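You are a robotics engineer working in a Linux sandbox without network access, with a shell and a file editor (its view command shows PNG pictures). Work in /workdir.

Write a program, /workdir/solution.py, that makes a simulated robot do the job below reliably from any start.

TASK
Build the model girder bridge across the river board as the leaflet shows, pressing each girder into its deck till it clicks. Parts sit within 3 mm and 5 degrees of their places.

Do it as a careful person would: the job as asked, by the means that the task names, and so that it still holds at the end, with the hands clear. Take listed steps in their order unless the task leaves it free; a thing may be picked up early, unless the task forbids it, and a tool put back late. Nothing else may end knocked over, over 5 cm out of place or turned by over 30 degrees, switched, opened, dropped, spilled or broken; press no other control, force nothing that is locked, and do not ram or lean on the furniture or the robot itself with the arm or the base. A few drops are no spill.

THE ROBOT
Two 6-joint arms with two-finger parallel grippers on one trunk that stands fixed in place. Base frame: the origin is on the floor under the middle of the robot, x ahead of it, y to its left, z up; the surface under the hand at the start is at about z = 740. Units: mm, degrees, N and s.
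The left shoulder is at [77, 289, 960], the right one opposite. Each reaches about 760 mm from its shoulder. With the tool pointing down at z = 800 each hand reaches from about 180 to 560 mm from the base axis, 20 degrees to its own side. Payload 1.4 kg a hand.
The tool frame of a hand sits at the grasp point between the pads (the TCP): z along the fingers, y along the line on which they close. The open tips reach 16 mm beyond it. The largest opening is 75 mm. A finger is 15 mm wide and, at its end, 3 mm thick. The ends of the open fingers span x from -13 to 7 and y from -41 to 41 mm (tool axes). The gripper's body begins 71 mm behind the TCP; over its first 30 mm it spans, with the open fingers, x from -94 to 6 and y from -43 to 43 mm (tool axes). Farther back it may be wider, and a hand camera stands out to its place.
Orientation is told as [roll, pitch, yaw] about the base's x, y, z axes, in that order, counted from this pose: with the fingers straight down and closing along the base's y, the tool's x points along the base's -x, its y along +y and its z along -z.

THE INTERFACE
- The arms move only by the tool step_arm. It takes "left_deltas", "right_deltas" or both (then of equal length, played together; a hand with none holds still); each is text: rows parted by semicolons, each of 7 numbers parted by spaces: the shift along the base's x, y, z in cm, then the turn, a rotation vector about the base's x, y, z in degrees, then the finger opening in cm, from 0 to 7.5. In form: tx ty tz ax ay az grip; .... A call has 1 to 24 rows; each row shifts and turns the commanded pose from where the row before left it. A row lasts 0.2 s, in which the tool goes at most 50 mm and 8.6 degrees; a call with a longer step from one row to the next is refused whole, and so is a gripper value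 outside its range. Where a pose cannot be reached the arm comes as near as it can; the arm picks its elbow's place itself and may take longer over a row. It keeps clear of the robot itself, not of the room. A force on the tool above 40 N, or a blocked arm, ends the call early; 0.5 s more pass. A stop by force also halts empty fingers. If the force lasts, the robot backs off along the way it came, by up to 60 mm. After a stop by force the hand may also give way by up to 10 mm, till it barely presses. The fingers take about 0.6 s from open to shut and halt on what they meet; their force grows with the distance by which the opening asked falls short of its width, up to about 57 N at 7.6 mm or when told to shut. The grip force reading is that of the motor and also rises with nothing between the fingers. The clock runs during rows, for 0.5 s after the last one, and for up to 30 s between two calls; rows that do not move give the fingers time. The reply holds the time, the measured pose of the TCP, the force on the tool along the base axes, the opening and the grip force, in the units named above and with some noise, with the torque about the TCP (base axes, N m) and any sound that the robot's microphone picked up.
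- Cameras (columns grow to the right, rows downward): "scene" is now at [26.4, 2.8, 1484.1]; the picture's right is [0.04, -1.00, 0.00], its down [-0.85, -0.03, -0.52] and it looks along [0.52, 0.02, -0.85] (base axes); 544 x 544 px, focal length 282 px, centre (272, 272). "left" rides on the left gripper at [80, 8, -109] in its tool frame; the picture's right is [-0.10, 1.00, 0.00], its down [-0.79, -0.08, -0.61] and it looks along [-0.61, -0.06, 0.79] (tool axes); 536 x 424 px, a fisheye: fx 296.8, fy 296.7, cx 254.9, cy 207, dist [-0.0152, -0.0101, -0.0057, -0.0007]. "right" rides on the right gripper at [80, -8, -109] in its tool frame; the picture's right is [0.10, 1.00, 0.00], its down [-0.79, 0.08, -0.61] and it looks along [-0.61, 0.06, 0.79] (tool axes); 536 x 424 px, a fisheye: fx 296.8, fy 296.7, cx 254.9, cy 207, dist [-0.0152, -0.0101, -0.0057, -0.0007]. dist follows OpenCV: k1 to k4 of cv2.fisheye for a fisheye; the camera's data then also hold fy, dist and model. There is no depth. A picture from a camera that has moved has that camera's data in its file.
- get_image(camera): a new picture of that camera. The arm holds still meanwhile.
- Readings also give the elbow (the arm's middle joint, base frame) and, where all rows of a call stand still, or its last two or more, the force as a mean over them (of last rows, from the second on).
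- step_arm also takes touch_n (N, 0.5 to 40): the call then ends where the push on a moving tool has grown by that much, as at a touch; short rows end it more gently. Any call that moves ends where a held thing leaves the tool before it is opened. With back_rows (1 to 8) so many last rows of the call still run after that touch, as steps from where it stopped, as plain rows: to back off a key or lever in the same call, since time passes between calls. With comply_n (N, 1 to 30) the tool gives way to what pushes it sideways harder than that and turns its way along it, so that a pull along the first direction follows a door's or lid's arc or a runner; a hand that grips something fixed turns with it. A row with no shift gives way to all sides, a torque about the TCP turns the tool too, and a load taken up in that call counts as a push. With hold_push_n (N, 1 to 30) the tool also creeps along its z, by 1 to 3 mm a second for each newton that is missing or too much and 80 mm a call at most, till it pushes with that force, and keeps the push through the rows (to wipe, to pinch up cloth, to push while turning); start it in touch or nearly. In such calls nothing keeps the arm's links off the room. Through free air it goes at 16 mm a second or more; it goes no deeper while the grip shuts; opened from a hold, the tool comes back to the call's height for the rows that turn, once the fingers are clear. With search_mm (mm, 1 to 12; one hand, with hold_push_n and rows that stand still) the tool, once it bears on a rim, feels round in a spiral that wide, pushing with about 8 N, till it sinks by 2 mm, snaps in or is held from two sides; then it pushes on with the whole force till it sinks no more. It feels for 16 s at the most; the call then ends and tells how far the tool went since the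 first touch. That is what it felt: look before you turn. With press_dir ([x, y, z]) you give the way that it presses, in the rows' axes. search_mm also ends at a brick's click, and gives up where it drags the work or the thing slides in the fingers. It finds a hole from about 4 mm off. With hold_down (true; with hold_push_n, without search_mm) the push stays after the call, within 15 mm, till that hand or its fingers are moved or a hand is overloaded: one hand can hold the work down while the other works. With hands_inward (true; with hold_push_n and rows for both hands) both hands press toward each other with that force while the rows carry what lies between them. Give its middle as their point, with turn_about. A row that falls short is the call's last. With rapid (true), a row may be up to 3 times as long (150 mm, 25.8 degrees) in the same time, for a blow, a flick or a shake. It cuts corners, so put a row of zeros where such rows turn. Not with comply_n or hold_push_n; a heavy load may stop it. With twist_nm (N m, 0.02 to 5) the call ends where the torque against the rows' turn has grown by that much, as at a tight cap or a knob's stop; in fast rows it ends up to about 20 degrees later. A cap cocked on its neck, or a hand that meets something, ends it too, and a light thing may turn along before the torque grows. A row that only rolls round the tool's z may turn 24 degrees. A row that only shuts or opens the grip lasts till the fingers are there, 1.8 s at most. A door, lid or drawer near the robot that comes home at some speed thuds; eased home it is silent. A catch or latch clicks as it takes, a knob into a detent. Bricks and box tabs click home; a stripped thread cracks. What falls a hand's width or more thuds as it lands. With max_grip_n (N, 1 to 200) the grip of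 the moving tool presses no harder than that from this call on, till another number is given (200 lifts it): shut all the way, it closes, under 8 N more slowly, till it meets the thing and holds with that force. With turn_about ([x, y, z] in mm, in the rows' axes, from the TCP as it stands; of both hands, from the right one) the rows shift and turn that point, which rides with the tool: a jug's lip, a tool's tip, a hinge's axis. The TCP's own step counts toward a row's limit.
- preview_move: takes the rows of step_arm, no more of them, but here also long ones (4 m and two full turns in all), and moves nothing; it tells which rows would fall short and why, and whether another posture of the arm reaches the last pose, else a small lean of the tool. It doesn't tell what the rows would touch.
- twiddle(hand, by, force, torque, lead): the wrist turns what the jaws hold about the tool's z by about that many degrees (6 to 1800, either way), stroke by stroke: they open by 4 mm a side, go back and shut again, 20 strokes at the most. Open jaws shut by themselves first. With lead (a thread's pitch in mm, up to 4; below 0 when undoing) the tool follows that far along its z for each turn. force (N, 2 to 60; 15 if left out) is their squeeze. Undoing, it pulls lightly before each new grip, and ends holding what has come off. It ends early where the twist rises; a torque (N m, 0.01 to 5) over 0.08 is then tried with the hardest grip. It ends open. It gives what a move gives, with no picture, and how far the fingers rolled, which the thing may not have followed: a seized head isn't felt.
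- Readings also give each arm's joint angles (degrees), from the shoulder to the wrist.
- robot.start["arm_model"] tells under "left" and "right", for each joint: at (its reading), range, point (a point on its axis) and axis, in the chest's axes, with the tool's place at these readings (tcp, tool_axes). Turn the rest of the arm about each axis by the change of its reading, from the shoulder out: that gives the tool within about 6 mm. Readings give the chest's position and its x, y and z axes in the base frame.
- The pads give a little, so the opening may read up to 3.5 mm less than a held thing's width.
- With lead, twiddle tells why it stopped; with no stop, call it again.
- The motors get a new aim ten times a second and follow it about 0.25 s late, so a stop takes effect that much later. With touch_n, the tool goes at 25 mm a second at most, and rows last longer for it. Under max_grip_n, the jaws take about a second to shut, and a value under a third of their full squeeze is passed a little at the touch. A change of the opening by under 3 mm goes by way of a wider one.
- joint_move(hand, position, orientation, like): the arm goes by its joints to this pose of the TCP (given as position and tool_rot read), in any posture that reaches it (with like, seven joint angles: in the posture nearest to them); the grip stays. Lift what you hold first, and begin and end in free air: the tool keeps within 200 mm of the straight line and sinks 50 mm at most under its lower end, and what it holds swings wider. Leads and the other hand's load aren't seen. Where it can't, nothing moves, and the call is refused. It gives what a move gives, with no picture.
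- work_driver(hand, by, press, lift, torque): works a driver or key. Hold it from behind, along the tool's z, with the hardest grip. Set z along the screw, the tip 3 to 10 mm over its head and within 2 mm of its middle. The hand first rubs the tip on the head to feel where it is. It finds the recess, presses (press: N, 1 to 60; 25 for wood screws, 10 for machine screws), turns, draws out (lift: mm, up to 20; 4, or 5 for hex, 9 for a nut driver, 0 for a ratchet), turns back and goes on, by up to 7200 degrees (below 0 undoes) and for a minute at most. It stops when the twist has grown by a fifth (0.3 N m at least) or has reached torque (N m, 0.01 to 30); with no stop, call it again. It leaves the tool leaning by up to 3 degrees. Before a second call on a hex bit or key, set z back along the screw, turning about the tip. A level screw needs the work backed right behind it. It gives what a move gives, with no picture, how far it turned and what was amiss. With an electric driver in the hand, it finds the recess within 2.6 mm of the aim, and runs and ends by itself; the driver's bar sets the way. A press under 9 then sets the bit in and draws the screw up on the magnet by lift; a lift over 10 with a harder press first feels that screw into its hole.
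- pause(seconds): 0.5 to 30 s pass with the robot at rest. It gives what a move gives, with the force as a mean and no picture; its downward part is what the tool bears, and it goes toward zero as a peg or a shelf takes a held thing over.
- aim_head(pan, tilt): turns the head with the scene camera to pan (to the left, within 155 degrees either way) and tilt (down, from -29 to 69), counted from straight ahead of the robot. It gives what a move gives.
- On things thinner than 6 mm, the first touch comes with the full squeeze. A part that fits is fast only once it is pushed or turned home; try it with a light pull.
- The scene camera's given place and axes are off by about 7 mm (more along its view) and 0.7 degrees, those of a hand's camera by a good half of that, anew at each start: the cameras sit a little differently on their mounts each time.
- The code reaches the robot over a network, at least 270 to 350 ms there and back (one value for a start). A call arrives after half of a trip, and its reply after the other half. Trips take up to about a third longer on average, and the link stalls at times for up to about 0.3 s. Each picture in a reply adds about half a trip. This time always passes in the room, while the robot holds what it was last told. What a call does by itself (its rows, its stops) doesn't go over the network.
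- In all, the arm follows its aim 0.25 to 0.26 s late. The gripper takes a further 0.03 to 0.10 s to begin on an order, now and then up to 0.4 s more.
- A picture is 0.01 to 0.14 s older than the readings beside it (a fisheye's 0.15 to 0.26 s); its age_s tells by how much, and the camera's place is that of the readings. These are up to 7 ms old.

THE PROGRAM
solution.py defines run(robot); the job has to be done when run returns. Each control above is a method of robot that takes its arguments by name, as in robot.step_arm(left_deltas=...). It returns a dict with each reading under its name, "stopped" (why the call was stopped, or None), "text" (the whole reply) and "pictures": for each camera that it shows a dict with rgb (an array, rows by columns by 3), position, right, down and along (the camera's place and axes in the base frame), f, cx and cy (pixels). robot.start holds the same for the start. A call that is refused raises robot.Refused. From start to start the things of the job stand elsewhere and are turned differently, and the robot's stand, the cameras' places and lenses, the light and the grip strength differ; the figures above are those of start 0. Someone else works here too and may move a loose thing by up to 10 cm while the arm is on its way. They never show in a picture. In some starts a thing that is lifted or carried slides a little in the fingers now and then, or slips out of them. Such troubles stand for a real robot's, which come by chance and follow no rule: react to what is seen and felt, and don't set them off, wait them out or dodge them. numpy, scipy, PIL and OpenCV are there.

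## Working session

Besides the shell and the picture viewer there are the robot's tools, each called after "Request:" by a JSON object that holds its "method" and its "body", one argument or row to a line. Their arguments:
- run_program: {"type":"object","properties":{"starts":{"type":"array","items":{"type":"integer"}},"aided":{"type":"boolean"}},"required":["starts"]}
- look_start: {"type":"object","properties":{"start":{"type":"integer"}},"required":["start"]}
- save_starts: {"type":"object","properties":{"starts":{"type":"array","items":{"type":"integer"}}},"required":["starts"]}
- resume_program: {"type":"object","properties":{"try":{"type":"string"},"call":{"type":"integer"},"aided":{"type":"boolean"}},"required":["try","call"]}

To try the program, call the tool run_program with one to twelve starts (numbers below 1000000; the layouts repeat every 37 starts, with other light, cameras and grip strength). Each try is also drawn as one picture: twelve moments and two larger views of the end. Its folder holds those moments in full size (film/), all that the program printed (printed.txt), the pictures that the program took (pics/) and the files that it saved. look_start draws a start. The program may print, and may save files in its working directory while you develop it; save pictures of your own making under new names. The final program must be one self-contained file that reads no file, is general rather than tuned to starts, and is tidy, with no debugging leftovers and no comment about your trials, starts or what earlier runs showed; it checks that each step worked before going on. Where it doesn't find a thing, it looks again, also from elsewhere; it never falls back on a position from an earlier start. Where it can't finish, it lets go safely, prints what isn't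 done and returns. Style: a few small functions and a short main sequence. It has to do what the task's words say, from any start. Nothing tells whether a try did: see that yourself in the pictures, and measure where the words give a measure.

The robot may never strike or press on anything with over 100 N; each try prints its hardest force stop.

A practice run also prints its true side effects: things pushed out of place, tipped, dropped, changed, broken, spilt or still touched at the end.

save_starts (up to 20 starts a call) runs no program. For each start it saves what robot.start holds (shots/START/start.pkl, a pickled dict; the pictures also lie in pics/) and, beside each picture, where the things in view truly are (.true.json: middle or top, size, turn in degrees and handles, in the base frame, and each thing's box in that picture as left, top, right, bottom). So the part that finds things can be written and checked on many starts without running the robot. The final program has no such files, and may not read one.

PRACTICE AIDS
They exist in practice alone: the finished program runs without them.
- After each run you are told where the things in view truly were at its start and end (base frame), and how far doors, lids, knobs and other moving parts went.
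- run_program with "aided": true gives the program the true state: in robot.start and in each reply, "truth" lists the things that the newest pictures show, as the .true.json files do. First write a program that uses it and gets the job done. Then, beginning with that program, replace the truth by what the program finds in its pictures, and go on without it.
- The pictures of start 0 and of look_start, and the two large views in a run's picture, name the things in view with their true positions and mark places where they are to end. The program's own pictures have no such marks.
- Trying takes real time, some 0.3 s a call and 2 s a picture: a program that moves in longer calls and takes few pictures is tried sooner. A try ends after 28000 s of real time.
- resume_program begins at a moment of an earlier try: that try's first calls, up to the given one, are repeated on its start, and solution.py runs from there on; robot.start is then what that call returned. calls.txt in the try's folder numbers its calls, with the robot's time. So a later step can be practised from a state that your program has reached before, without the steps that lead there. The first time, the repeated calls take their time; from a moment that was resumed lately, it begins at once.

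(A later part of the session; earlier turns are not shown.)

```bash
cd /workdir; cat src/30_pictures.py src/40_filter.py
```

```text
# ---------------------------------------------------------------- pictures

def camera_pose(picture):
    axes = np.array([picture['right'], picture['down'], picture['along']]).T
    return pose(picture['position'], Rotation.from_matrix(axes).as_matrix())


def sample(image, pixels):
    pixels = pixels.astype(np.float32)
    return cv2.remap(image, pixels[..., 0], pixels[..., 1], cv2.INTER_LINEAR, borderMode=cv2.BORDER_REPLICATE)


def likeness(colours, paint):
    """From 0 to 1: how well colours suit a material, in more or less shade."""
    mean, spread = COLOURS[paint, :3] + .2 * SHADE, COLOURS[paint, 4:7]
    offset, shade = (colours[..., :3] - mean) / spread, .35 * SHADE / spread
    deviation = (offset ** 2).sum(-1) - (offset * shade).sum(-1) ** 2 / (1 + (shade ** 2).sum(-1))
    return (1 + deviation / 6) ** -2.5


class View:
    """A picture with its lens, the place of its camera and its colours as measured against the table top."""

    def __init__(self, picture, camera, covers=()):
        self.lens, self.camera, self.place = picture, camera, camera.pose()
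        self.centre = np.array([picture['cx'], picture['cy']])
        self.focal = np.array([picture['f'], picture.get('fy', picture['f'])])
        self.bend = [*picture['dist'][::-1], 1] if 'dist' in picture else None
        self.rgb = cv2.GaussianBlur(picture['rgb'].astype(np.float32), (0, 0), .6)
        self.hidden = self.blind_spots(covers)
        logs, bright = np.log(self.rgb + 3), np.log(self.rgb.mean(2) + 3)
        grain = cv2.GaussianBlur(np.abs(bright - cv2.medianBlur(bright, 5)), (0, 0), 2.5)
        self.colours = np.dstack([logs[..., 0] - logs[..., 1], logs[..., 2] - logs[..., 1], bright, np.log(grain + 1e-3)])
        camera.tint = self.table_tint() if camera.tint is None else camera.tint
        self.colours -= np.float32([*camera.tint, np.percentile(bright[~self.hidden], 70), 0])

    def cover(self, mask, corners):
        """Marks the pixels of a convex shape whose corners are given in the camera's axes."""
        if corners[:, 2].min() > 0:
            cv2.fillConvexPoly(mask, cv2.convexHull(self.pixels(corners).round().astype(np.int32)), 1)

    def blind_spots(self, covers):
        """The pixels outside the lens's circle or behind the given solids of the camera's own hand."""
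        hidden = np.zeros(self.rgb.shape[:2], np.uint8)
        hidden[[0, -1]] = hidden[:, [0, -1]] = 1
        hidden[cv2.blur(self.rgb.max(2), (3, 3)) < 6] = 1
        for solid in covers:
            self.cover(hidden, carry(inv(self.camera.local), solid.corners))
        if self.bend:
            hidden[int(self.pixels(carry(inv(self.camera.local), (6.5, 0, -52)))[1]):] = 1
        return cv2.dilate(hidden, np.ones((7, 7), np.uint8)) > 0

    def table_tint(self):
        """The commonest colour where the picture shows the table top."""
        rows, columns = np.nonzero(~self.hidden & (self.colours[..., 2] > 4.2) & (self.colours[..., 2] < 5.5))
        x, y, _ = self.ground(np.c_[columns, rows], TABLE).T
        tints = cv2.blur(self.colours, (3, 3))[rows, columns, :2][(x > 330) & (x < 750) & (np.abs(y) < 650)]
        counts, reds, blues = np.histogram2d(*tints.T, bins=80, range=[(-.2, .3), (-.35, .2)])
        red, blue = np.unravel_index(cv2.GaussianBlur(counts, (0, 0), 2).argmax(), counts.shape)
        return np.median(tints[norm(tints - (reds[red], blues[blue]), axis=1) < .04], axis=0)

    def pixels(self, points):
        """Projects points given in the camera's axes."""
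        radius = np.hypot(points[..., :1], points[..., 1:2]) + 1e-9
        if self.bend:
            angle = np.arctan2(radius, points[..., 2:])
            scale = angle * np.polyval(self.bend, np.minimum(angle, 1.3) ** 2) / radius
        else:
            scale = 1 / np.maximum(points[..., 2:], 1e-3)
        return self.centre + self.focal * scale * points[..., :2]

    def project(self, points):
        return self.pixels(carry(inv(self.place), points))

    def rays(self, pixels):
        offset = (pixels - self.centre) / self.focal
        angle = radius = norm(offset, axis=-1, keepdims=True) + 1e-9
        for _ in range(8):
            angle = radius / np.polyval(self.bend, np.minimum(angle, 1.3) ** 2) if self.bend else np.arctan(radius)
        return np.concatenate([offset * np.sin(angle) / radius, np.cos(angle)], -1) @ self.place[:3, :3].T

    def ground(self, pixels, height):
        rays = self.rays(pixels)
        return self.place[:3, 3] + rays * (height - self.place[2, 3]) / np.minimum(rays[:, 2:], -1e-3)

    def index(self, pixels):
        column, row = np.moveaxis(np.clip(pixels + .5, 0, np.array(self.hidden.shape[::-1]) - 1).astype(int), -1, 0)
        return row, column

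    def odds(self, bodies):
        """Per pixel and material: the odds of that material against any. The bodies' own pixels tell nothing."""
        deviation = (((self.colours[:, :, None] - COLOURS[:, :4]) / COLOURS[:, 4:]) ** 2).sum(-1)
        density = (1 + deviation / 6) ** -5 / COLOURS[:, 4:].prod(-1)
        blank = self.hidden.astype(np.uint8)
        for body in [body for body in bodies if body.parent is not self.camera.parent]:
            for solid in body.solids:
                self.cover(blank, carry(inv(self.place) @ body.pose(), solid.corners))
        return np.where(blank[..., None], .6, density / density.mean(-1, keepdims=True)).astype(np.float32)

    def outline(self, body, bodies):
        """The visible points of a body where two materials meet, with their normals in the picture and the materials."""
        place = body.pose()
        points = carry(place, body.points)
        pixels = self.project(points)
        along = self.project(points + .1 * body.steps @ place[:3, :3].T) - pixels
        thinned = np.arange(len(points)) * .618 % 1 < norm(along, axis=1) * 10 / 3
        keep = thinned & ~self.hidden[self.index(pixels)]
        points, pixels, normals = points[keep], pixels[keep], unit(along[keep]) @ [[0, 1], [-1, 0]]
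        eye = self.place[:3, 3]
        depth, paint, _ = cast(eye, self.rays(np.vstack([pixels - .03 * normals, pixels + .03 * normals])), bodies)
        paint = paint.reshape(2, -1).T
        keep = (np.abs(depth.reshape(2, -1).min(0) - norm(points - eye, axis=1)) < .6) & (paint[:, 0] != paint[:, 1])
        return points[keep], normals[keep], paint[keep]

    def edges(self, points, normals, paint, reach):
        """Along each normal, in half pixels: where edges lie, and how well each suits the expected materials."""
        offsets = np.arange(-reach - 3, reach + 3.1, .5)
        lines = self.project(points)[:, None] + offsets[:, None] * normals[:, None]
        aside = (normals @ [[0, 1.5], [-1.5, 0]])[:, None]
        left, middle, right = (sample(self.rgb, lines + i * aside) for i in (-1, 0, 1))
        mean = (left + middle + right) / 3
        across, along = (np.sqrt(g.mean(-1) ** 2 + 3 * ((g - g.mean(-1, keepdims=True)) ** 2).sum(-1))
                         for g in (np.gradient(mean, .5, axis=1), (right - left) / 3))
        before, after = np.roll(across, 1, 1), np.roll(across, -1, 1)
        peak = (across > before) & (across >= after) & ~self.hidden[self.index(lines)]
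        offsets = offsets + peak * .25 * (after - before) / np.maximum(2 * across - before - after, 1e-6)
        sharp = across ** 2 / (across ** 2 + 2 * along ** 2 + (.02 * (mean.mean(-1) + 12)) ** 2)
        colours = (sample(self.colours, lines + .7 * aside) + sample(self.colours, lines - .7 * aside)) / 2
        suits = [np.where(side > 0, likeness(colours, side), 1) for side in (paint[:, :1], paint[:, 1:])]
        proper, swapped = (np.prod([np.maximum(np.roll(suit, 3 * i, 1), np.roll(suit, 5 * i, 1))
                                    for suit, i in zip(suits, order)], axis=0) for order in ((1, -1), (-1, 1)))
        return offsets[:, 6:-6], (peak * sharp * proper / np.sqrt(proper + swapped + 1e-9))[:, 6:-6]


# ---------------------------------------------------------------- the filter

class Frame:
    """A pose that rides on a parent frame and is known to within some spread."""

    def __init__(self, world, parent, local, spread):
        self.world, self.parent, self.local = world, parent, local
        self.slot = np.arange(len(spread)) + len(world.cov)
        world.cov = block_diag(world.cov, np.diag(np.square(spread)))
        world.frames.append(self)

    def pose(self):
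        return self.parent.pose() @ self.local if self.parent else self.local

    def motions(self):
        """How the frame moves with each of its own unknowns."""
        return adjoint(self.pose())

    def jacobian(self):
        result = self.parent.jacobian() if self.parent else np.zeros((6, len(self.world.cov)))
        result[:, self.slot] += self.motions()
        return result

    def correct(self, change):
        self.local = self.local @ twist(change)

    def loosen(self, spread):
        self.world.cov[self.slot, self.slot] += np.square(spread)

    def attach(self, parent, spread, local=None):
        """Puts the frame on another parent: where it is, or at the given place."""
        if local is None:
            local = inv(parent.pose()) @ self.pose() if parent else self.pose()
        self.parent, self.local = parent, local
        self.world.cov[self.slot] = self.world.cov[:, self.slot] = 0
        self.loosen(spread)


class Camera(Frame):
    tint = None


class Body(Frame):
    """A thing with a shape. It counts in pictures and in plans once it is known."""

    def __init__(self, world, name, solids, parent=None):
        super().__init__(world, parent, np.eye(4), np.zeros(6))
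        self.name, self.solids, self.known = name, solids, parent is not None
        self.points, self.steps = edge_points(solids, 2.5)


def rough_fit(slopes, strength, reach, prior):
    """A random search, from coarse to fine, for the change that brings most outline points onto edges."""
    some = RANDOM.permutation(len(slopes))[:300]
    _, gains, ways = np.linalg.svd(slopes[some], full_matrices=False)
    ways, gains = ways[:9], gains[:9] / np.sqrt(len(some))
    slopes, prior = slopes[some] @ ways.T, ways @ prior
    mean, cov = np.zeros(len(ways)), np.diag(np.minimum(1, reach / 3 / (gains + 1e-9)) ** 2)
    for blur in np.geomspace(max(reach / 5, 1.2), 1.2, 6):
        tries = np.vstack([mean, RANDOM.multivariate_normal(mean, cov, 1200, method='cholesky')])
        reward = np.log(.15 + 5 * blur * gaussian_filter1d(strength[some], 2 * blur, axis=1, mode='constant'))
        at = np.clip(2 * (tries @ slopes.T + reach) + .5, 0, strength.shape[1] - 1).astype(int)
        score = .3 * reward[np.arange(len(some)), at].sum(1) - .5 * ((tries - prior) ** 2).sum(1)
        best = tries[np.argsort(-score)[:40]]
        mean, cov = best[:10].mean(0), 1.2 * np.cov(best.T) + .05 * cov
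    return mean @ ways


def fine_fit(slopes, offsets, strength, reach, prior, change, fuzz):
    """Draws each outline point to the edges near it. Gives the change, its covariance and each point's support."""
    for window in np.geomspace(min(reach / 2, 3), max(reach / 8, .6), 6):
        pull = strength * np.exp(-.5 * ((offsets - (slopes @ change)[:, None]) / window) ** 2)
        total = pull.sum(1) + 1e-12
        support = total / (total + .15)
        weighted = slopes.T * support / (4 * window ** 2 + fuzz ** 2)
        cov = inv(np.eye(len(prior)) + weighted @ slopes)
        change = cov @ (prior + weighted @ ((pull * offsets).sum(1) / total))
    return change, cov, support


class World:
    """All frames, and the joint covariance of their errors."""

    def __init__(self):
        self.frames, self.cov = [], np.zeros((0, 0))

    def bodies(self):
        return [frame for frame in self.frames if isinstance(frame, Body) and frame.known]

    def state(self):
        return self.cov.copy(), [(frame.parent, frame.local) for frame in self.frames]

    def restore(self, state):
        self.cov = state[0].copy()
        for frame, (parent, local) in zip(self.frames, state[1]):
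            frame.parent, frame.local = parent, local

    def linearise(self, view, bodies):
        """The outline points of the bodies, and how they move across their edges with each unknown."""
        view.place, own, rows = view.camera.pose(), view.camera.jacobian(), []
        scene = list(dict.fromkeys(self.bodies() + bodies))
        for body in bodies:
            points, normals, paint = view.outline(body, scene)
            pixels = view.project(points)
            slope = np.stack([((view.project(points + step) - pixels) * normals).sum(1) * 10 for step in .1 * np.eye(3)], 1)
            slopes = np.hstack([slope, np.radians(np.cross(points, slope))]) @ (body.jacobian() - own)
            rows.append((points, normals, paint, slopes, .25 * norm(slope, axis=1)))
        return [np.concatenate(column) for column in zip(*rows)]

    def match(self, view, bodies, least=.4):
        """Refines the filter by the bodies' edges in a view, if a large enough share of them fits.

        Gives the number of fitting points beyond that share.
        """
        before = self.state()
        values, vectors = np.linalg.eigh(self.cov)
        root = (vectors * np.sqrt(np.abs(values)))[:, values > 1e-7]
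        prior, reach = np.zeros(root.shape[1]), None
        for _ in range(5):
            points, normals, paint, slopes, fuzz = self.linearise(view, bodies)
            if len(points) < 15:
                self.support = np.zeros(15)
                break
            slopes = slopes @ root
            reach = reach or int(np.clip(2.5 * np.percentile(norm(slopes, axis=1), 80), 4, 60))
            offsets, strength = view.edges(points, normals, paint, reach)
            change = rough_fit(slopes, strength, reach, prior) if reach > 5 else np.zeros(len(prior))
            change, cov, self.support = fine_fit(slopes, offsets, strength, reach, prior, change, fuzz)
            for frame in self.frames:
                frame.correct(root[frame.slot] @ change)
            prior, self.cov = prior - change, root @ cov @ root.T
            if reach == 2:
                break
            reach = max(2, (reach + 2) // 3)
        merit = (self.support - least).sum()
        if merit <= 0:
            self.restore(before)
        view.place = view.camera.pose()
        return merit
```

```bash
cd /workdir; cat src/50_arms.py src/60_site.py
```

```text
# ---------------------------------------------------------------- the arms

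AXES = 'zyyyzx'
LINKS = (0, 0, 0), (20, 0, 0), (0, 0, 264), (245, 0, 60), (74, 0, 0), (0, 0, 0)
FLANGE = pose((166.3, 0, -44), spin('y', 90))
LIMITS = np.array([(-140, -80, -58, -83, -83, -113), (140, 110, 83, 83, 83, 113)])
STIFFNESS = np.array([5, 7, 7, .26, .27, .2]) * 1000
WOBBLE = np.array([.15, .2, .2, .35, .35, .35])


@lru_cache(64)
def chain(*joints):
    """The frames of the joints and of the tool, counted from the arm's foot."""
    frames = [np.eye(4)]
    for axis, link, angle in zip(AXES, LINKS, joints):
        frames.append(frames[-1] @ pose(link, spin(axis, angle)))
    return frames[1:] + [frames[-1] @ FLANGE]


def solve(tools):
    """The joint angles for tool poses counted from the arm's foot. Out of reach, the elbow is straight."""
    row_x, row_y, row_z, _ = np.moveaxis(tools @ inv(FLANGE), (-2, -1), (0, 1))
    pan = np.arctan2(row_y[3], row_x[3])
    ahead, aside = np.cos(pan) * row_x + np.sin(pan) * row_y, np.cos(pan) * row_y - np.sin(pan) * row_x
    pitch = np.arctan2(-row_z[0], ahead[0])
    out, up = ahead[3] - 20 - 74 * np.cos(pitch), row_z[3] + 74 * np.sin(pitch)
    upper, fore = 264, np.hypot(245, 60)
    bend = np.arccos(np.clip((out ** 2 + up ** 2 - upper ** 2 - fore ** 2) / (2 * upper * fore), -1, 1))
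    shoulder = np.arctan2(out, up) - np.arctan2(fore * np.sin(bend), upper + fore * np.cos(bend))
    elbow = bend - np.arctan2(245, 60)
    wrist = pitch - shoulder - elbow, np.arcsin(np.clip(aside[0], -1, 1)), np.arctan2(-aside[2], aside[1])
    return np.degrees(np.stack([pan, shoulder, elbow, *wrist], -1))


def feasible(joints):
    """Joint angles within what the arm can do. An elbow that is too straight is bent so that the hand only falls short."""
    excess = np.maximum(LIMITS[0, 2] - 3 - joints[..., 2:3], 0)
    return np.clip(joints + excess * (0, -.49, 1, -.51, 0, 0), LIMITS[0] - 3, LIMITS[1] + 3)


def stride(start, end, pace):
    """How many rows it takes from one pose to the other, at so many mm a row."""
    return (norm(gap(start, end).reshape(2, 3), axis=1) / (pace, 7.6)).max()


def clearance(points, bodies):
    """How far each set of points keeps from the table and from the bodies, up to 30 mm."""
    result = np.minimum(points[..., 2] - TABLE, 30)
    for body in bodies:
        result = np.minimum(result, distance(carry(inv(body.pose()), points), body.solids))
    return result.min(-1)


def load_points(tools, points):
    return points @ tools[:, :3, :3].mT + tools[:, None, :3, 3]


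def hand_points(tools, opening):
    """Points all over the hand, for each of the tool poses."""
    return load_points(tools, HAND_SKIN + HAND_JAWS * np.reshape(opening, (-1, 1, 1)))


def hand_room(tools, opening, bodies):
    """The clearance of the hand in each pose. Girders could pass between its points, so theirs are tried as well."""
    girders = np.vstack([np.zeros(3)] + [carry(body.pose(), body.points[::11]) for body in bodies if body.name == 'girder'])
    inside = distance((girders - tools[:, None, :3, 3]) @ tools[:, :3, :3], hand_shape(0)[12:]).min(1)
    return np.minimum(inside, clearance(hand_points(tools, opening), bodies))


class Arm(Frame):
    """The true pose of a hand: the joint readings plus the errors of the arm's mount and of its joints."""

    def __init__(self, world, robot, name, side):
        self.robot, self.name, self.side = robot, name, side
        self.foot = pose((60, 300 * side, 960))
        mount = Frame(world, None, self.foot, (4, 4, 4, 1.2, 1.2, 1.2))
        super().__init__(world, mount, np.zeros(18), np.r_[[2] * 6, WOBBLE, [.6] * 6])
        self.hand = Body(world, 'hand', hand_shape(75), self)
        self.links = [Body(world, 'link', solids, self) for solids in link_shapes()]
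        self.joints = self.held = self.other = None
        self.read(robot.start)
        self.rest, self.opening = self.joints, 75
        self.bracket = inv(self.foot @ chain(*self.joints)[-1]) @ camera_pose(robot.start['pictures'][name])
        self.camera = Camera(world, self, self.bracket, (3, 3, 4, .4, .4, .4))

    @staticmethod
    def blend(joints):
        """How the unknowns add up to each joint's error: a fixed part, a wandering one and one that goes with the roll."""
        roll = np.radians(joints[5])
        return np.hstack([np.eye(6), np.eye(6), np.kron([np.sin(roll), np.cos(roll)], np.eye(6)[:, 3:])])

    def frames(self):
        return self.parent.pose() @ chain(*self.joints + self.blend(self.joints) @ self.local)

    def pose(self):
        return self.frames()[-1]

    def screws(self):
        return np.array([adjoint(frame)[:, 3 + 'xyz'.index(axis)] for frame, axis in zip(self.frames(), AXES)]).T

    def motions(self):
        return self.screws() @ self.blend(self.joints)

    def correct(self, change):
        self.local = self.local + change

    def note(self, reading):
        """Takes in a read tool pose. The farther the joints have gone, the less of their wandering is known."""
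        joints = solve(inv(self.foot) @ reading)
        if self.joints is not None:
            travel = np.abs(joints - self.joints)
            kept, slot, cov = np.exp(-(travel + travel.mean()) / 20), self.slot[6:12], self.world.cov
            self.local = self.local * np.r_[np.ones(6), kept, np.ones(6)]
            cov[slot] *= kept[:, None]
            cov[:, slot] *= kept
            cov[slot, slot] += (1 - kept ** 2) * WOBBLE ** 2
        self.joints = joints

    def read(self, reply):
        self.note(pose(reply[self.name + '_position'], spin('xyz', reply[self.name + '_tool_rot']) @ DOWN))
        self.width, self.force = reply[self.name + '_grip_width'], np.array(reply[self.name + '_ft_force'])
        self.hand.solids, frames = hand_shape(round(self.width)), chain(*self.joints)
        for link, frame in zip(self.links, frames[2:]):
            link.local = inv(frames[-1]) @ frame

    def joints_for(self, tools):
        """The joint readings at which the tool truly has these poses."""
        joints = solve(inv(self.parent.pose()) @ tools)
        roll = np.radians(joints[..., 5:])
        fixed, wandering, sine, cosine = np.split(self.local, (6, 12, 15))
        return joints - fixed - wandering - np.sin(roll) * np.r_[0, 0, 0, sine] - np.cos(roll) * np.r_[0, 0, 0, cosine]

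    def margin(self, tools):
        joints = self.joints_for(tools)
        return np.minimum(joints - LIMITS[0], LIMITS[1] - joints).min(-1)

    def rows(self, tools):
        rows = [np.r_[gap(a, b), self.opening] / (10, 10, 10, 1, 1, 1, 10) for a, b in zip(tools, tools[1:])]
        return {self.name + '_deltas': ';'.join(' '.join(f'{value:.4f}' for value in row) for row in rows)}

    def play(self, way, **options):
        """Sends the command along a list of joint angles."""
        tools, way = [chain(*self.rest)[-1]], feasible(np.array(way))
        for start, end in zip([self.rest, *way], [*way, way[-1]]):
            count = int(stride(tools[-1], chain(*end)[-1], 45)) + 1
            tools += [chain(*joints)[-1] for joints in np.linspace(start, end, count + 1)[1:]]
        self.rest = way[-1]
        for first in range(0, len(tools) - 1, 24):
            reply = self.robot.step_arm(**self.rows(tools[first:first + 25]), **options)
            self.world.read(reply)
            if reply['stopped'] or 'out of reach' in reply['text']:
                self.rest = self.joints
                raise Trouble(f'the {self.name} arm was {reply["stopped"] or "sent out of reach"}')

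    def way(self, goal, count, arch=(0, 0, 0)):
        """Joint angles that ease from the present command to the goal, in an arch that keeps off the robot's body."""
        phase = np.pi * np.arange(count + 1)[:, None] / count
        joints = self.rest + (goal - self.rest) * (1 - np.cos(phase)) / 2
        tools = pose(np.sin(phase) * arch) @ np.array([chain(*each)[-1] for each in joints])
        tools[:, 0, 3] = np.maximum(tools[:, 0, 3], min(*tools[[0, -1], 0, 3], 340))
        return feasible(solve(tools[1:]))

    def go(self, goal, arch=(0, 0, 0), pace=40):
        goal = feasible(goal)
        tools = [chain(*joints)[-1] for joints in self.way(goal, 20, arch)]
        self.play(self.way(goal, int(21 * max(stride(a, b, pace) for a, b in zip(tools, tools[1:]))) + 1, arch))

    def reach(self, tool):
        """A short move that allows for the lag that the arm now has behind its command."""
        self.go(self.joints_for(tool) + self.rest - self.joints, pace=20)

    def relax(self):
        """Takes the command back to where the arm is, so that it presses no more."""
        self.go(self.joints, pace=20)

    def feel(self):
        """Makes sure that the hand is free: the large joints bear no more than their friction."""
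        if np.abs(self.strain(self.pose()[:3, 3], self.force)[:3]).max() > .65:
            raise Trouble(f'the {self.name} hand bears on something')

    def move(self, tool, within=2):
        """A short move through free air, repeated against sag and friction till the fingertips are there."""
        for _ in range(4):
            self.reach(tool)
            self.feel()
            miss = gap(self.pose(), tool)
            if norm(miss[:3]) + .7 * norm(miss[3:]) < within:
                break
        self.rest = self.joints

    def slide(self, tool):
        """A straight move through free air."""
        start, change = self.pose(), gap(self.pose(), tool)
        count = int(norm(change[:3]) / 12) + 1
        tools = [pose(start[:3, 3] + change[:3] * share, twist(change * share)[:3, :3] @ start[:3, :3])
                 for share in np.arange(1, count + 1) / count]
        self.play(self.joints_for(np.array(tools)) + self.rest - self.joints)
        self.feel()
        self.rest = self.joints

    def obstacles(self):
        return self.world.obstacles() + [body for body in self.world.bodies() if body.parent is self.other]

    def lack(self, way):
        """By how much the hand and its load come nearer to things along a way than they should."""
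        others, share, errors = self.obstacles(), np.linspace(0, 1, len(way)), self.blend(way[-1]) @ self.local
        load = carry(self.held.local, self.held.points[::3]) if self.held else np.zeros((1, 3))
        tools = self.parent.pose() @ np.array([chain(*joints + errors)[-1] for joints in way])
        rooms = np.minimum(hand_room(tools, max(self.width, self.opening), others), clearance(load_points(tools, load), others))
        wanted = np.minimum(22, np.minimum(rooms[0] + 80 * share, rooms[-1] + 80 - 80 * share))
        return (wanted - rooms).max()

    def passes(self, way):
        """Asks the robot whether it could follow a way."""
        tools = [chain(*joints)[-1] for joints in [self.rest, *way]]
        return 'fall short' not in self.robot.preview_move(**self.rows(tools))['text']

    def arches(self, goal, lowest):
        """The arches toward a goal, the best first: the small ones that clear everything, then those that nearly do."""
        arches = grid((0, -50, -120, 60), (0, 90 * self.side), (0, 30, 60, 100, 150, 210))
        narrow = []
        for arch in arches[np.argsort(norm(arches, axis=1))] + (0, 0, lowest):
            narrow.append((self.lack(self.way(goal, 32, arch)), *arch))
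            if narrow[-1][0] < 4:
                yield narrow.pop()[1:]
        yield from (arch for lack, *arch in sorted(narrow) if lack < 25)

    def swing(self, *tools):
        """A long move to the first of the poses to which there is a clear way."""
        for tool in tools:
            goal = feasible(self.joints_for(tool))
            for arch in itertools.islice(self.arches(goal, min(norm(gap(self.pose(), tool)[:3]) / 6, 40)), 6):
                if self.passes(self.way(goal, 24, arch)):
                    self.go(goal, arch)
                    self.rest = self.joints
                    return
        raise Trouble(f'the {self.name} arm finds no way')

    def grip(self, opening, force=200):
        self.opening = min(opening, 75)
        self.play([self.rest] * 4, max_grip_n=force)

    def grips(self, part, grasp):
        width = part.kind.widths[grasp]
        return max(width - 5, 1) < self.width < width + 3

    def holds(self):
        return bool(self.held) and self.grips(self.held, self.held.grasp)

    def strain(self, point, force):
        """How far the joints give way under a force that the hand exerts at a point."""
        screws = self.screws()
        return (np.degrees(screws[:3].T) + np.cross(screws[3:].T, point)) @ force / STIFFNESS
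# ---------------------------------------------------------------- the parts and how they can be held

PAD = np.array([-2, 0, 8])
ACROSS, ALONG, UPRIGHT = spin('z', 90), np.eye(3), spin('x', 90)
BOARDS = 'river board', 'rack', 'tray'
MASONRY = 'abutment', 'footing', 'pier'


def tipped(axis, rise, angles=(90,)):
    return [pose((0, 0, rise), spin(axis, angle * sign)) for angle in angles for sign in SIGNS]


def peg_pinches(x, y, z, cost=6):
    return [((x, y, z + 12.5), spin('z', yaw), 6, cost) for yaw in range(0, 180, 30)]


def pinches(closing, width, cost, xs, ys, zs):
    """Places for the pads: the point between them, the turn that takes y to their line, the width and a cost."""
    return [(point, closing, width, cost + norm(point[:2]) / 30) for point in grid(xs, ys, zs)]


def clashes(grasps, skin):
    """For each two grasps: a cost that grows as the gap between the pieces of the hands narrows, as they come and go."""
    ways = unit(np.delete(grid(*[range(-2, 3)] * 3), 62, 0)).astype(np.float32)
    pieces = HAND_SKIN[:, 2] >= -44, (HAND_SKIN[:, 2] <= -44) & (HAND_SKIN[:, 0] < 7), (HAND_SKIN[:, 2] < -90) & (HAND_SKIN[:, 0] > -15)
    sweep = np.maximum(-50 * grasps[:, :3, 2] @ ways.T, 0)
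    reaches = [((skin[:, piece] @ ways.T).max(1) + sweep).astype(np.float32) for piece in pieces]
    room = -np.max([(one[:, None] + other[:, ::-1]).min(-1) for one in reaches for other in reaches], 0)
    return np.where(room > 8, np.maximum(22 - room, 0) / 2, np.inf)


class Kind:
    """A sort of part: its shape, how it can lie, how deep it goes onto its seat and all the ways to hold it."""

    def __init__(self, name, solids, depth, firm, loose=(), tumbles=(), turns=(0, 180)):
        self.name, self.solids, self.depth, self.tumbles, self.turns = name, solids, depth, tumbles, turns
        self.squeeze = 200 if name == 'girder' else 22
        self.level = TABLE + (0 if name in BOARDS else 10 if name in ('deck', 'bracing') else 3)
        angles = grid(range(0, 360, 10), (0, 180))
        every = [*firm, *loose]
        tools = np.vstack([pose(point, closing @ spin('yz', angles)) @ pose(-PAD) for point, closing, *_ in every])
        widths, costs = np.repeat([pinch[2:] for pinch in every], len(angles), axis=0).T
        openings = np.minimum(widths + (9 if name in ('deck', 'bracing') else 14), 75)
        skin, points = hand_points(tools, openings), edge_points(solids, 5)[0]
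        room = distance(skin, solids).min(1)
        for opening in set(openings):
            some = (room > .7) & (openings == opening)
            room[some] = np.minimum(room[some], distance(load_points(inv(tools[some]), points), hand_shape(opening)).min(1, initial=30))
        free, costs = room > .7, costs + 4 * np.maximum(3 - room, 0)
        self.grasps, self.widths, self.openings, self.costs = tools[free], widths[free], openings[free], costs[free]
        self.firm, self.doubts = np.flatnonzero(free) < len(firm) * len(angles), np.zeros((2, free.sum()))
        self.clash = clashes(self.grasps, skin[free])

    def nearest(self, tool, width):
        """The grasp of a width that is most like a tool pose."""
        unlike = norm((self.grasps - tool) * (40, 40, 40, 1), axis=(1, 2))
        return np.where(self.widths == width, unlike, np.inf).argmin()


def kit():
    """The kinds of things, by name."""
    kinds = [
        Kind('river board', river_shape(), 0, peg_pinches(-22, 0, 20),
             pinches(spin('y', -15) @ ACROSS, 0, 0, [-88], [0], [18])),
        Kind('rack', rack_shape(), 0, pinches(ACROSS, 16.5, 0, (-75, -25, 25, 75), [0], [20])),
        Kind('tray', tray_shape(), 0, pinches(ALONG, 7, 0, [43], (-78, 78), [16])),
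        Kind('abutment', abutment_shape(), 10, pinches(ALONG, 40, 0, (-22, 0, 22), [0], [42]),
             pinches(UPRIGHT, 56, 1, (-24, 24), [-10], [28]) + pinches(UPRIGHT, 66, 1, (-24, 24), [13], [33])
             + peg_pinches(0, -8, 56.5) + peg_pinches(0, -8, 57.4, 12), tipped('x', 20), [0]),
        Kind('footing', footing_shape(), 10, pinches(ALONG, 42, 0, (-20, 0, 20), [0], [15]),
             peg_pinches(-22, 0, 20) + peg_pinches(22, 0, 20)),
        Kind('pier', pier_shape(), 9, pinches(ALONG, 34, 0, (-18, 0, 18), [0], [25]),
             pinches(UPRIGHT, 36, 1, (-22, 22), [0], [18]) + peg_pinches(0, -8.7, 36) + peg_pinches(0, 8.7, 36),
             tipped('x', 17)),
        Kind('deck', deck_shape(), 9, pinches(ACROSS, 58, 0, [0], (-55, -15, 15, 55), [12.5])),
        Kind('girder', girder_shape(), 8,
             pinches(ACROSS, 5, 0, [0], (-47, -24, 0, 24, 47), [67]) + pinches(UPRIGHT, 11, 8, [0], (-26, 26), [67.5]),
             pinches(ACROSS, 4.4, 2, [0], (-62, 62), [47]) + pinches(UPRIGHT, 65, 1, (-9.5, 9.5), (-20, 20), [40.5]),
             tipped('y', 2.5, (20, 45, 68, 90))),
        Kind('bracing', bracing_shape(), 8, pinches(ACROSS, 58, 0, [0], (-14, 0, 14), [11])
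             + pinches(ALONG, 5.8, 6, [0], [0], [11]) + pinches(ACROSS, 9, 8, (-23.6, 23.6), (-24, 24), [11]))]
    return {kind.name: kind for kind in kinds}


class Part(Body):
    def __init__(self, world, kind):
        super().__init__(world, kind.name, kind.solids)
        self.kind, self.seated, self.clicked = kind, False, False
        self.grasp = self.tried = self.home = None

    def holder(self):
        return self.parent if isinstance(self.parent, Arm) else None

    def doubt_grasp(self):
        """Makes the grasp last tried, and those from about the same direction, less likely to be chosen."""
        if self.tried:
            side, grasp = self.tried
            self.kind.doubts[side] += 3 * (self.kind.grasps[:, :3, 2] @ self.kind.grasps[grasp, :3, 2] > .95)

    def group(self):
        """The part with all that rides on it."""
        return [self] + [body for body in self.world.bodies() if body.parent is self]


class Site(World):
    """The robot and the kit on the table."""

    def __init__(self, robot):
        super().__init__()
        self.robot, self.mishaps = robot, 0
        self.arms = [Arm(self, robot, 'right', -1), Arm(self, robot, 'left', 1)]
        self.arms[1].other, self.arms[0].other = self.arms
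        self.head = Camera(self, Frame(self, None, np.eye(4), np.zeros(6)), np.eye(4), (5, 5, 8, .5, .5, .5))
        counts = {'abutment': 2, 'deck': 2, 'girder': 4, 'bracing': 2}
        self.parts = {name: [Part(self, kind) for _ in range(counts.get(name, 1))] for name, kind in kit().items()}
        self.river, self.rack, self.tray = (self.parts[name][0] for name in BOARDS)
        self.stand = Body(self, 'stand', [block(0, 0, 324, 860, 790, 893, 'black')]
                          + [block(60, 300 * side, 130, 130, 890, 990, 'black') for side in SIGNS])
        self.leaflet = Body(self, 'leaflet', [block(220, 0, 200, 460, 0, 300, 'other')])
        self.leaflet.local, self.part = flat(700, 0, TABLE), self.river

    def read(self, reply):
        self.part.clicked |= self.part.name == 'girder' and ('snap' in reply['text'] or 'click' in reply['text'])
        for arm in self.arms:
            arm.read(reply)

    def arm_at(self, y):
        return self.arms[int(y > 0)]

    def obstacles(self, *but):
        resting = [body for body in self.bodies() if not isinstance(body.parent, Arm) and body not in but]
        return resting + [self.stand, self.leaflet]
```

```bash
cd /workdir; cat src/65_seeing.py src/70_plan.py
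```

```text
# ---------------------------------------------------------------- looking and finding

SIGHT = np.array([-.36, 0, .93])


def look(arm):
    """A view of a hand's camera. It is taken again if the hand had not yet come to rest."""
    for _ in range(3):
        picture = arm.robot.get_image(camera=arm.name)['pictures'][arm.name]
        if norm(gap(camera_pose(picture), arm.foot @ chain(*arm.joints)[-1] @ arm.bracket)[:3]) < 3.5:
            break
        arm.world.read(arm.robot.pause(seconds=.5))
    arm.camera.loosen((.03, .03, .03, .01, .01, .01))
    return View(picture, arm.camera, arm.hand.solids[:12])


def effort(arm, tools, back=50):
    """The cost of hand poses that can also be left upward and backward. It grows toward the joints' limits."""
    margin = np.min([arm.margin(each) for each in (tools, raised(tools, 30), backed(tools, back))], 0)
    return np.where(margin > 0, 8 * np.exp(-np.abs(margin) / 7), np.inf)


def parked(arm):
    return norm(arm.pose()[:3, 3] - (270, 440 * arm.side, 975)) < 30


def park(arm):
    if not parked(arm):
        arm.swing(flat(270, 440 * arm.side, 975, 35 * arm.side) @ pose(turn=DOWN))


def make_way(arm):
    if not arm.other.held:
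        park(arm.other)


def overviews(site):
    """Views of the head's camera in several directions, with the arms out of the way."""
    for arm in site.arms:
        park(arm)
    for pan, tilt in (0, 55), (15, 50), (-15, 60):
        site.robot.aim_head(pan=pan, tilt=tilt)
        picture = site.robot.get_image(camera='scene')['pictures']['scene']
        site.head.parent.local = camera_pose(picture)
        yield View(picture, site.head)


def obscurity(arm, tools, part):
    """From 0 to 2 for each hand pose: how edge-on its camera sees a part, plus how much of it the other arm hides."""
    points = carry(part.pose(), part.points[::len(part.points) // 24])
    sights = (tools @ arm.bracket)[:, None, :3, 3] - points
    lines = points[:, None] + sights[:, :, None] * np.linspace(.1, .8, 12)[:, None]
    hidden = clearance(lines, [arm.other.hand, *arm.other.links]) < 0
    return 1 - np.abs(unit(sights) @ part.pose()[:3, 0]).mean(1) + hidden.mean(1)


def gaze(arm, point, way, lean=0, turn=0, held=None):
    """Turns a hand's camera on a point from some way off, with about the wished lean and turn. A mishap varies them."""
    make_way(arm)
    lean, turn = (lean, turn) + RANDOM.uniform(-1, 1, 2) * (25, 60) * bool(arm.world.mishaps)
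    heading = np.degrees(np.arctan2(*(point - arm.foot[:3, 3])[1::-1]))
    leans, turns, ways = grid(range(-30, 60, 10), range(-90, 91, 15), way * np.array([1, 1.2, 1.5])).T
    tools = pose(point, spin('yz', np.c_[-leans, heading + turns]) @ DOWN) @ pose(-arm.bracket[:3, 3] - np.outer(ways, SIGHT))
    cost = effort(arm, tools) + np.abs(leans - lean) / 10 + np.abs(turns - turn) / 20 + 10 * ways / way
    cost += 30 - hand_room(tools, 75, arm.obstacles()) + np.maximum(860 - tools[:, 2, 3], 0)
    if held:
        cost += 15 * obscurity(arm, tools, held)
    if cost.min() == np.inf:
        raise Trouble('a place is out of sight')
    arm.opening = 75
    arm.swing(*tools[np.argsort(cost)[:min((cost < np.inf).sum(), 12):3]])
    return arm


def guesses(site, view, part, middle, radius, rests):
    """The likeliest places of a part near a point, by the colours that its faces would cover."""
    shapes = [(inv(part.pose()) @ body.pose(), body.solids) for body in part.group()]
    faces = [(carry(local, points), normals @ local[:3, :3].T, paint)
             for local, solids in shapes for points, normals, paint in [face_points(solids, 400 // len(shapes))]]
    points, normals, paint = map(np.concatenate, zip(*faces))
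    odds = view.odds([body for body in site.bodies() if body not in part.group() + [site.river]])

    def places(tries):
        return pose(np.c_[tries[:, :2], np.zeros(len(tries))], spin('z', tries[:, 2:3])) @ rests[tries[:, 3].astype(int)]

    def best(tries, count, blur):
        evidence = np.log(.1 + cv2.GaussianBlur(odds, (0, 0), blur))
        seen = (inv(view.place) @ places(tries)).astype(np.float32)
        spots = points.astype(np.float32) @ seen[:, :3, :3].mT + seen[:, None, :3, 3]
        facing = -(normals.astype(np.float32) @ seen[:, :3, :3].mT * spots).sum(-1) / norm(spots, axis=-1) ** 3
        score = (np.maximum(facing, 0) * evidence[(*view.index(view.pixels(spots)), paint)]).sum(1)
        tries, kept = tries[np.argsort(-score)], []
        while len(tries) and len(kept) < count:
            kept.append(tries[0])
            tries = tries[(np.abs(tries - tries[0]) > (15, 15, 25, .5)).any(1)]
        return np.array(kept)

    offsets = np.linspace(-radius, radius, int(radius / 8) + 2)
    tries = grid(middle[0] + offsets, middle[1] + offsets, range(-80, 360 // len(part.kind.turns) - 80, 20), range(len(rests)))
    for count, spread in (40, 6), (20, 3), (12, 1.5):
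        tries = best(tries, count, spread / 2)
        tries = np.vstack([tries] + [tries + RANDOM.normal(size=tries.shape) * (spread, spread, spread, 0) for _ in range(40)])
    return places(best(tries, 6, .7))


def has_room(site, part):
    """Whether a part, where it is thought to be, is clear of the things that are known."""
    others = site.obstacles(*part.group())
    twins = [norm(middle_of(other) - middle_of(part)) < 12 for other in others if other.name == part.name]
    return not any(twins) and clearance(carry(part.pose(), part.points), others) > -8


def choose(site, view, part, options, least):
    """Fits a part to a view from each of the options (place, spread, trust) and keeps the best fit, if there is one."""
    before, best, state, holder = site.state(), 0, site.state(), part.holder()
    for place, spread, trust in options:
        if place is None:
            part.loosen(spread)
        else:
            part.attach(holder, spread, place)
        merit = site.match(view, part.group(), least)
        merit -= (1 - trust) * (merit + 20)
        if merit > best and (place is None or holder or has_room(site, part)):
            best, state = merit, site.state()
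        site.restore(before)
    site.restore(state)
    return bool(best > 0)


def stays(part):
    """The options that a part is where it was, or has slid a little on its support or between the pads."""
    normal = np.abs(part.local[1 if part.holder() else 2, :3])
    spread = np.r_[1.1 - normal, .1 + normal]
    return [(None, .1 * spread, 1), (None, 2 * spread, .9)] + [(None, 7 * spread, .8)] * (not part.seated)


def slips(site, view, part):
    """The options that a held part has slid far and turned, unless it still fits where it was."""
    state, spread = site.state(), stays(part)[-1][1]
    still = not part.holder() or site.match(view, [part], .3) > 0
    site.restore(state)
    changes = [] if still else grid((-13, 0, 13), [0], (-2, 11), (-14, 0, 14))
    return [(pose(PAD + change[:3], spin('y', change[3])) @ pose(-PAD) @ part.local, .6 * spread, .75) for change in changes]


def see(site, view, part):
    """Brings the place of a part up to date. Tells whether it is about where it was thought to be."""
    least = .3 if part.parent or part.name in BOARDS else .35
    return choose(site, view, part, stays(part) + slips(site, view, part), least)


def find(site, view, part, middle, radius):
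    """Looks for a part all over a region of a view. Tells whether it was found."""
    board = part.name in BOARDS
    by_water = not board and norm(site.river.pose()[:2, 3] - middle[:2]) < 240
    heights = (part.kind.level, TABLE + 20) if by_water or part.name == 'girder' else (part.kind.level,)
    spread = (4, 4, .5, .1, .1, 2) if board else [4] * 6
    options = stays(part) * part.known + [(part.pose(), spread, .8)] * (not part.known)
    for rests, trust in ([np.eye(4)], .8), (part.kind.tumbles, .7):
        rests = np.array([raised(rest, height) for rest in rests for height in heights])
        options += [(place, spread, trust) for place in guesses(site, view, part, middle, radius, rests)] if len(rests) else []
    return choose(site, view, part, options, .44)


def spot_tray(site):
    """Looks for the tray of the decks, before the river board. As parts may cover it, only its edges count."""
    options = [(pose(site.river.pose()[:3, 3] - (way, 0, 0)), (15, 15, .5, .1, .1, 3), 1) for way in (170, 200, 230)]
    return any(choose(site, view, site.tray, options, .4) for view in overviews(site))


def middle_of(part):
    return carry(part.pose(), part.points.mean(0))


def gaze_at(site, part):
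    middle = middle_of(part)
    view = look(gaze(site.arm_at(middle[1]), middle, 150 + np.ptp(part.points[:, 1]) / 2, 15))
    see(site, view, site.river)
    return view


def search(site, parts):
    """Looks for the unknown ones among the parts, ever farther from where they should be, and each find again from near."""
    missing = [part for part in parts if not part.known]
    spots = grid(range(260, 660, 95), range(-540, 620, 105))
    spots = missing and spots[np.argsort(norm(spots - middle_of(missing[0])[:2], axis=1))[:24]].tolist()
    for spot in spots:
        view = look(gaze(site.arm_at(spot[1]), np.r_[spot, TABLE + 10], 320))
        see(site, view, site.river)
        for part in missing:
            part.known = find(site, view, part, np.array(spot), 170)
        for part in [part for part in missing if part.known]:
            view, part.known = gaze_at(site, part), False
            part.known = find(site, view, part, middle_of(part), 90)
        missing = [part for part in missing if not part.known]
        if not missing:
            return
# ---------------------------------------------------------------- planning

def hold_costs(site, part, places, back=50):
    """The cost of holding a part, for each arm, each of the places and each grasp."""
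    tools = places[:, None] @ part.kind.grasps
    costs = np.array([effort(arm, tools, back) for arm in site.arms])
    costs += np.maximum(TABLE + 105 - (tools @ site.arms[0].bracket)[..., 2, 3], 0) / 8
    able = costs.min(0) < np.inf
    openings = np.broadcast_to(part.kind.openings, able.shape)[able]
    for way in 0, 40:
        room = hand_room(backed(tools[able], way), openings, site.obstacles(part))
        costs[:, able] += np.where(room > -3, 5 * np.exp(-np.abs(room) / 4) - 10 * np.minimum(room, 0), np.inf)
    return costs


def meeting_costs(site, part, places):
    """The same for a handover, where each wrist should keep to its own side."""
    wrists = backed(places[:, None] @ part.kind.grasps, 170)[..., 1, 3]
    return hold_costs(site, part, places) + [np.maximum(90 - arm.side * wrists, 0) / 8 for arm in site.arms]


class Route:
    """The best ways to bring a part to its seat: straight, by a rest on the water, or from hand to hand.

    For each arm and grasp, `options` has the cost of the remaining way by each stop, and `onward` the least of them.
    """

    def __init__(self, site, part, base, seat):
        kind, river = part.kind, site.river.pose()
        seats = np.array([seat @ flat(0, 0, 0, turn) for turn in kind.turns])
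        rests = np.array([flat(-20, y, 20, yaw) for y, yaw in grid((-90, 90), range(0, 360, 30))])[:24 * (kind.name in MASONRY)]
        turns = grid((0, -90, 90), range(0, 360, 30))
        meetings = pose((max(river[0, 3] - 150, 340), 0, 890), spin('yz', turns)) @ pose(-part.points.mean(0))
        self.stops = [(what, place) for what, places in (('seat', seats), ('rest', rests), ('meeting', meetings)) for place in places]
        seat = hold_costs(site, part, base.pose() @ seats, 25) + np.where(kind.firm, kind.doubts[:, None], np.inf)
        rest = hold_costs(site, part, river @ rests)
        meeting = meeting_costs(site, part, meetings) + np.abs(turns[:, :1]) / 30
        self.onward = seat.min(1) + kind.costs
        for _ in range(2):
            retake = (rest + self.onward[:, None]).min((0, 2))[:, None]
            takeover = [[(kind.clash[:, cost < np.inf] + cost[cost < np.inf]).min(1, initial=np.inf) for cost in costs]
                        for costs in (meeting + self.onward[:, None])[::-1]]
            self.options = np.hstack([seat, rest + retake + 10, meeting + takeover + 12])
            self.onward = self.options.min(1) + kind.costs + kind.doubts
```

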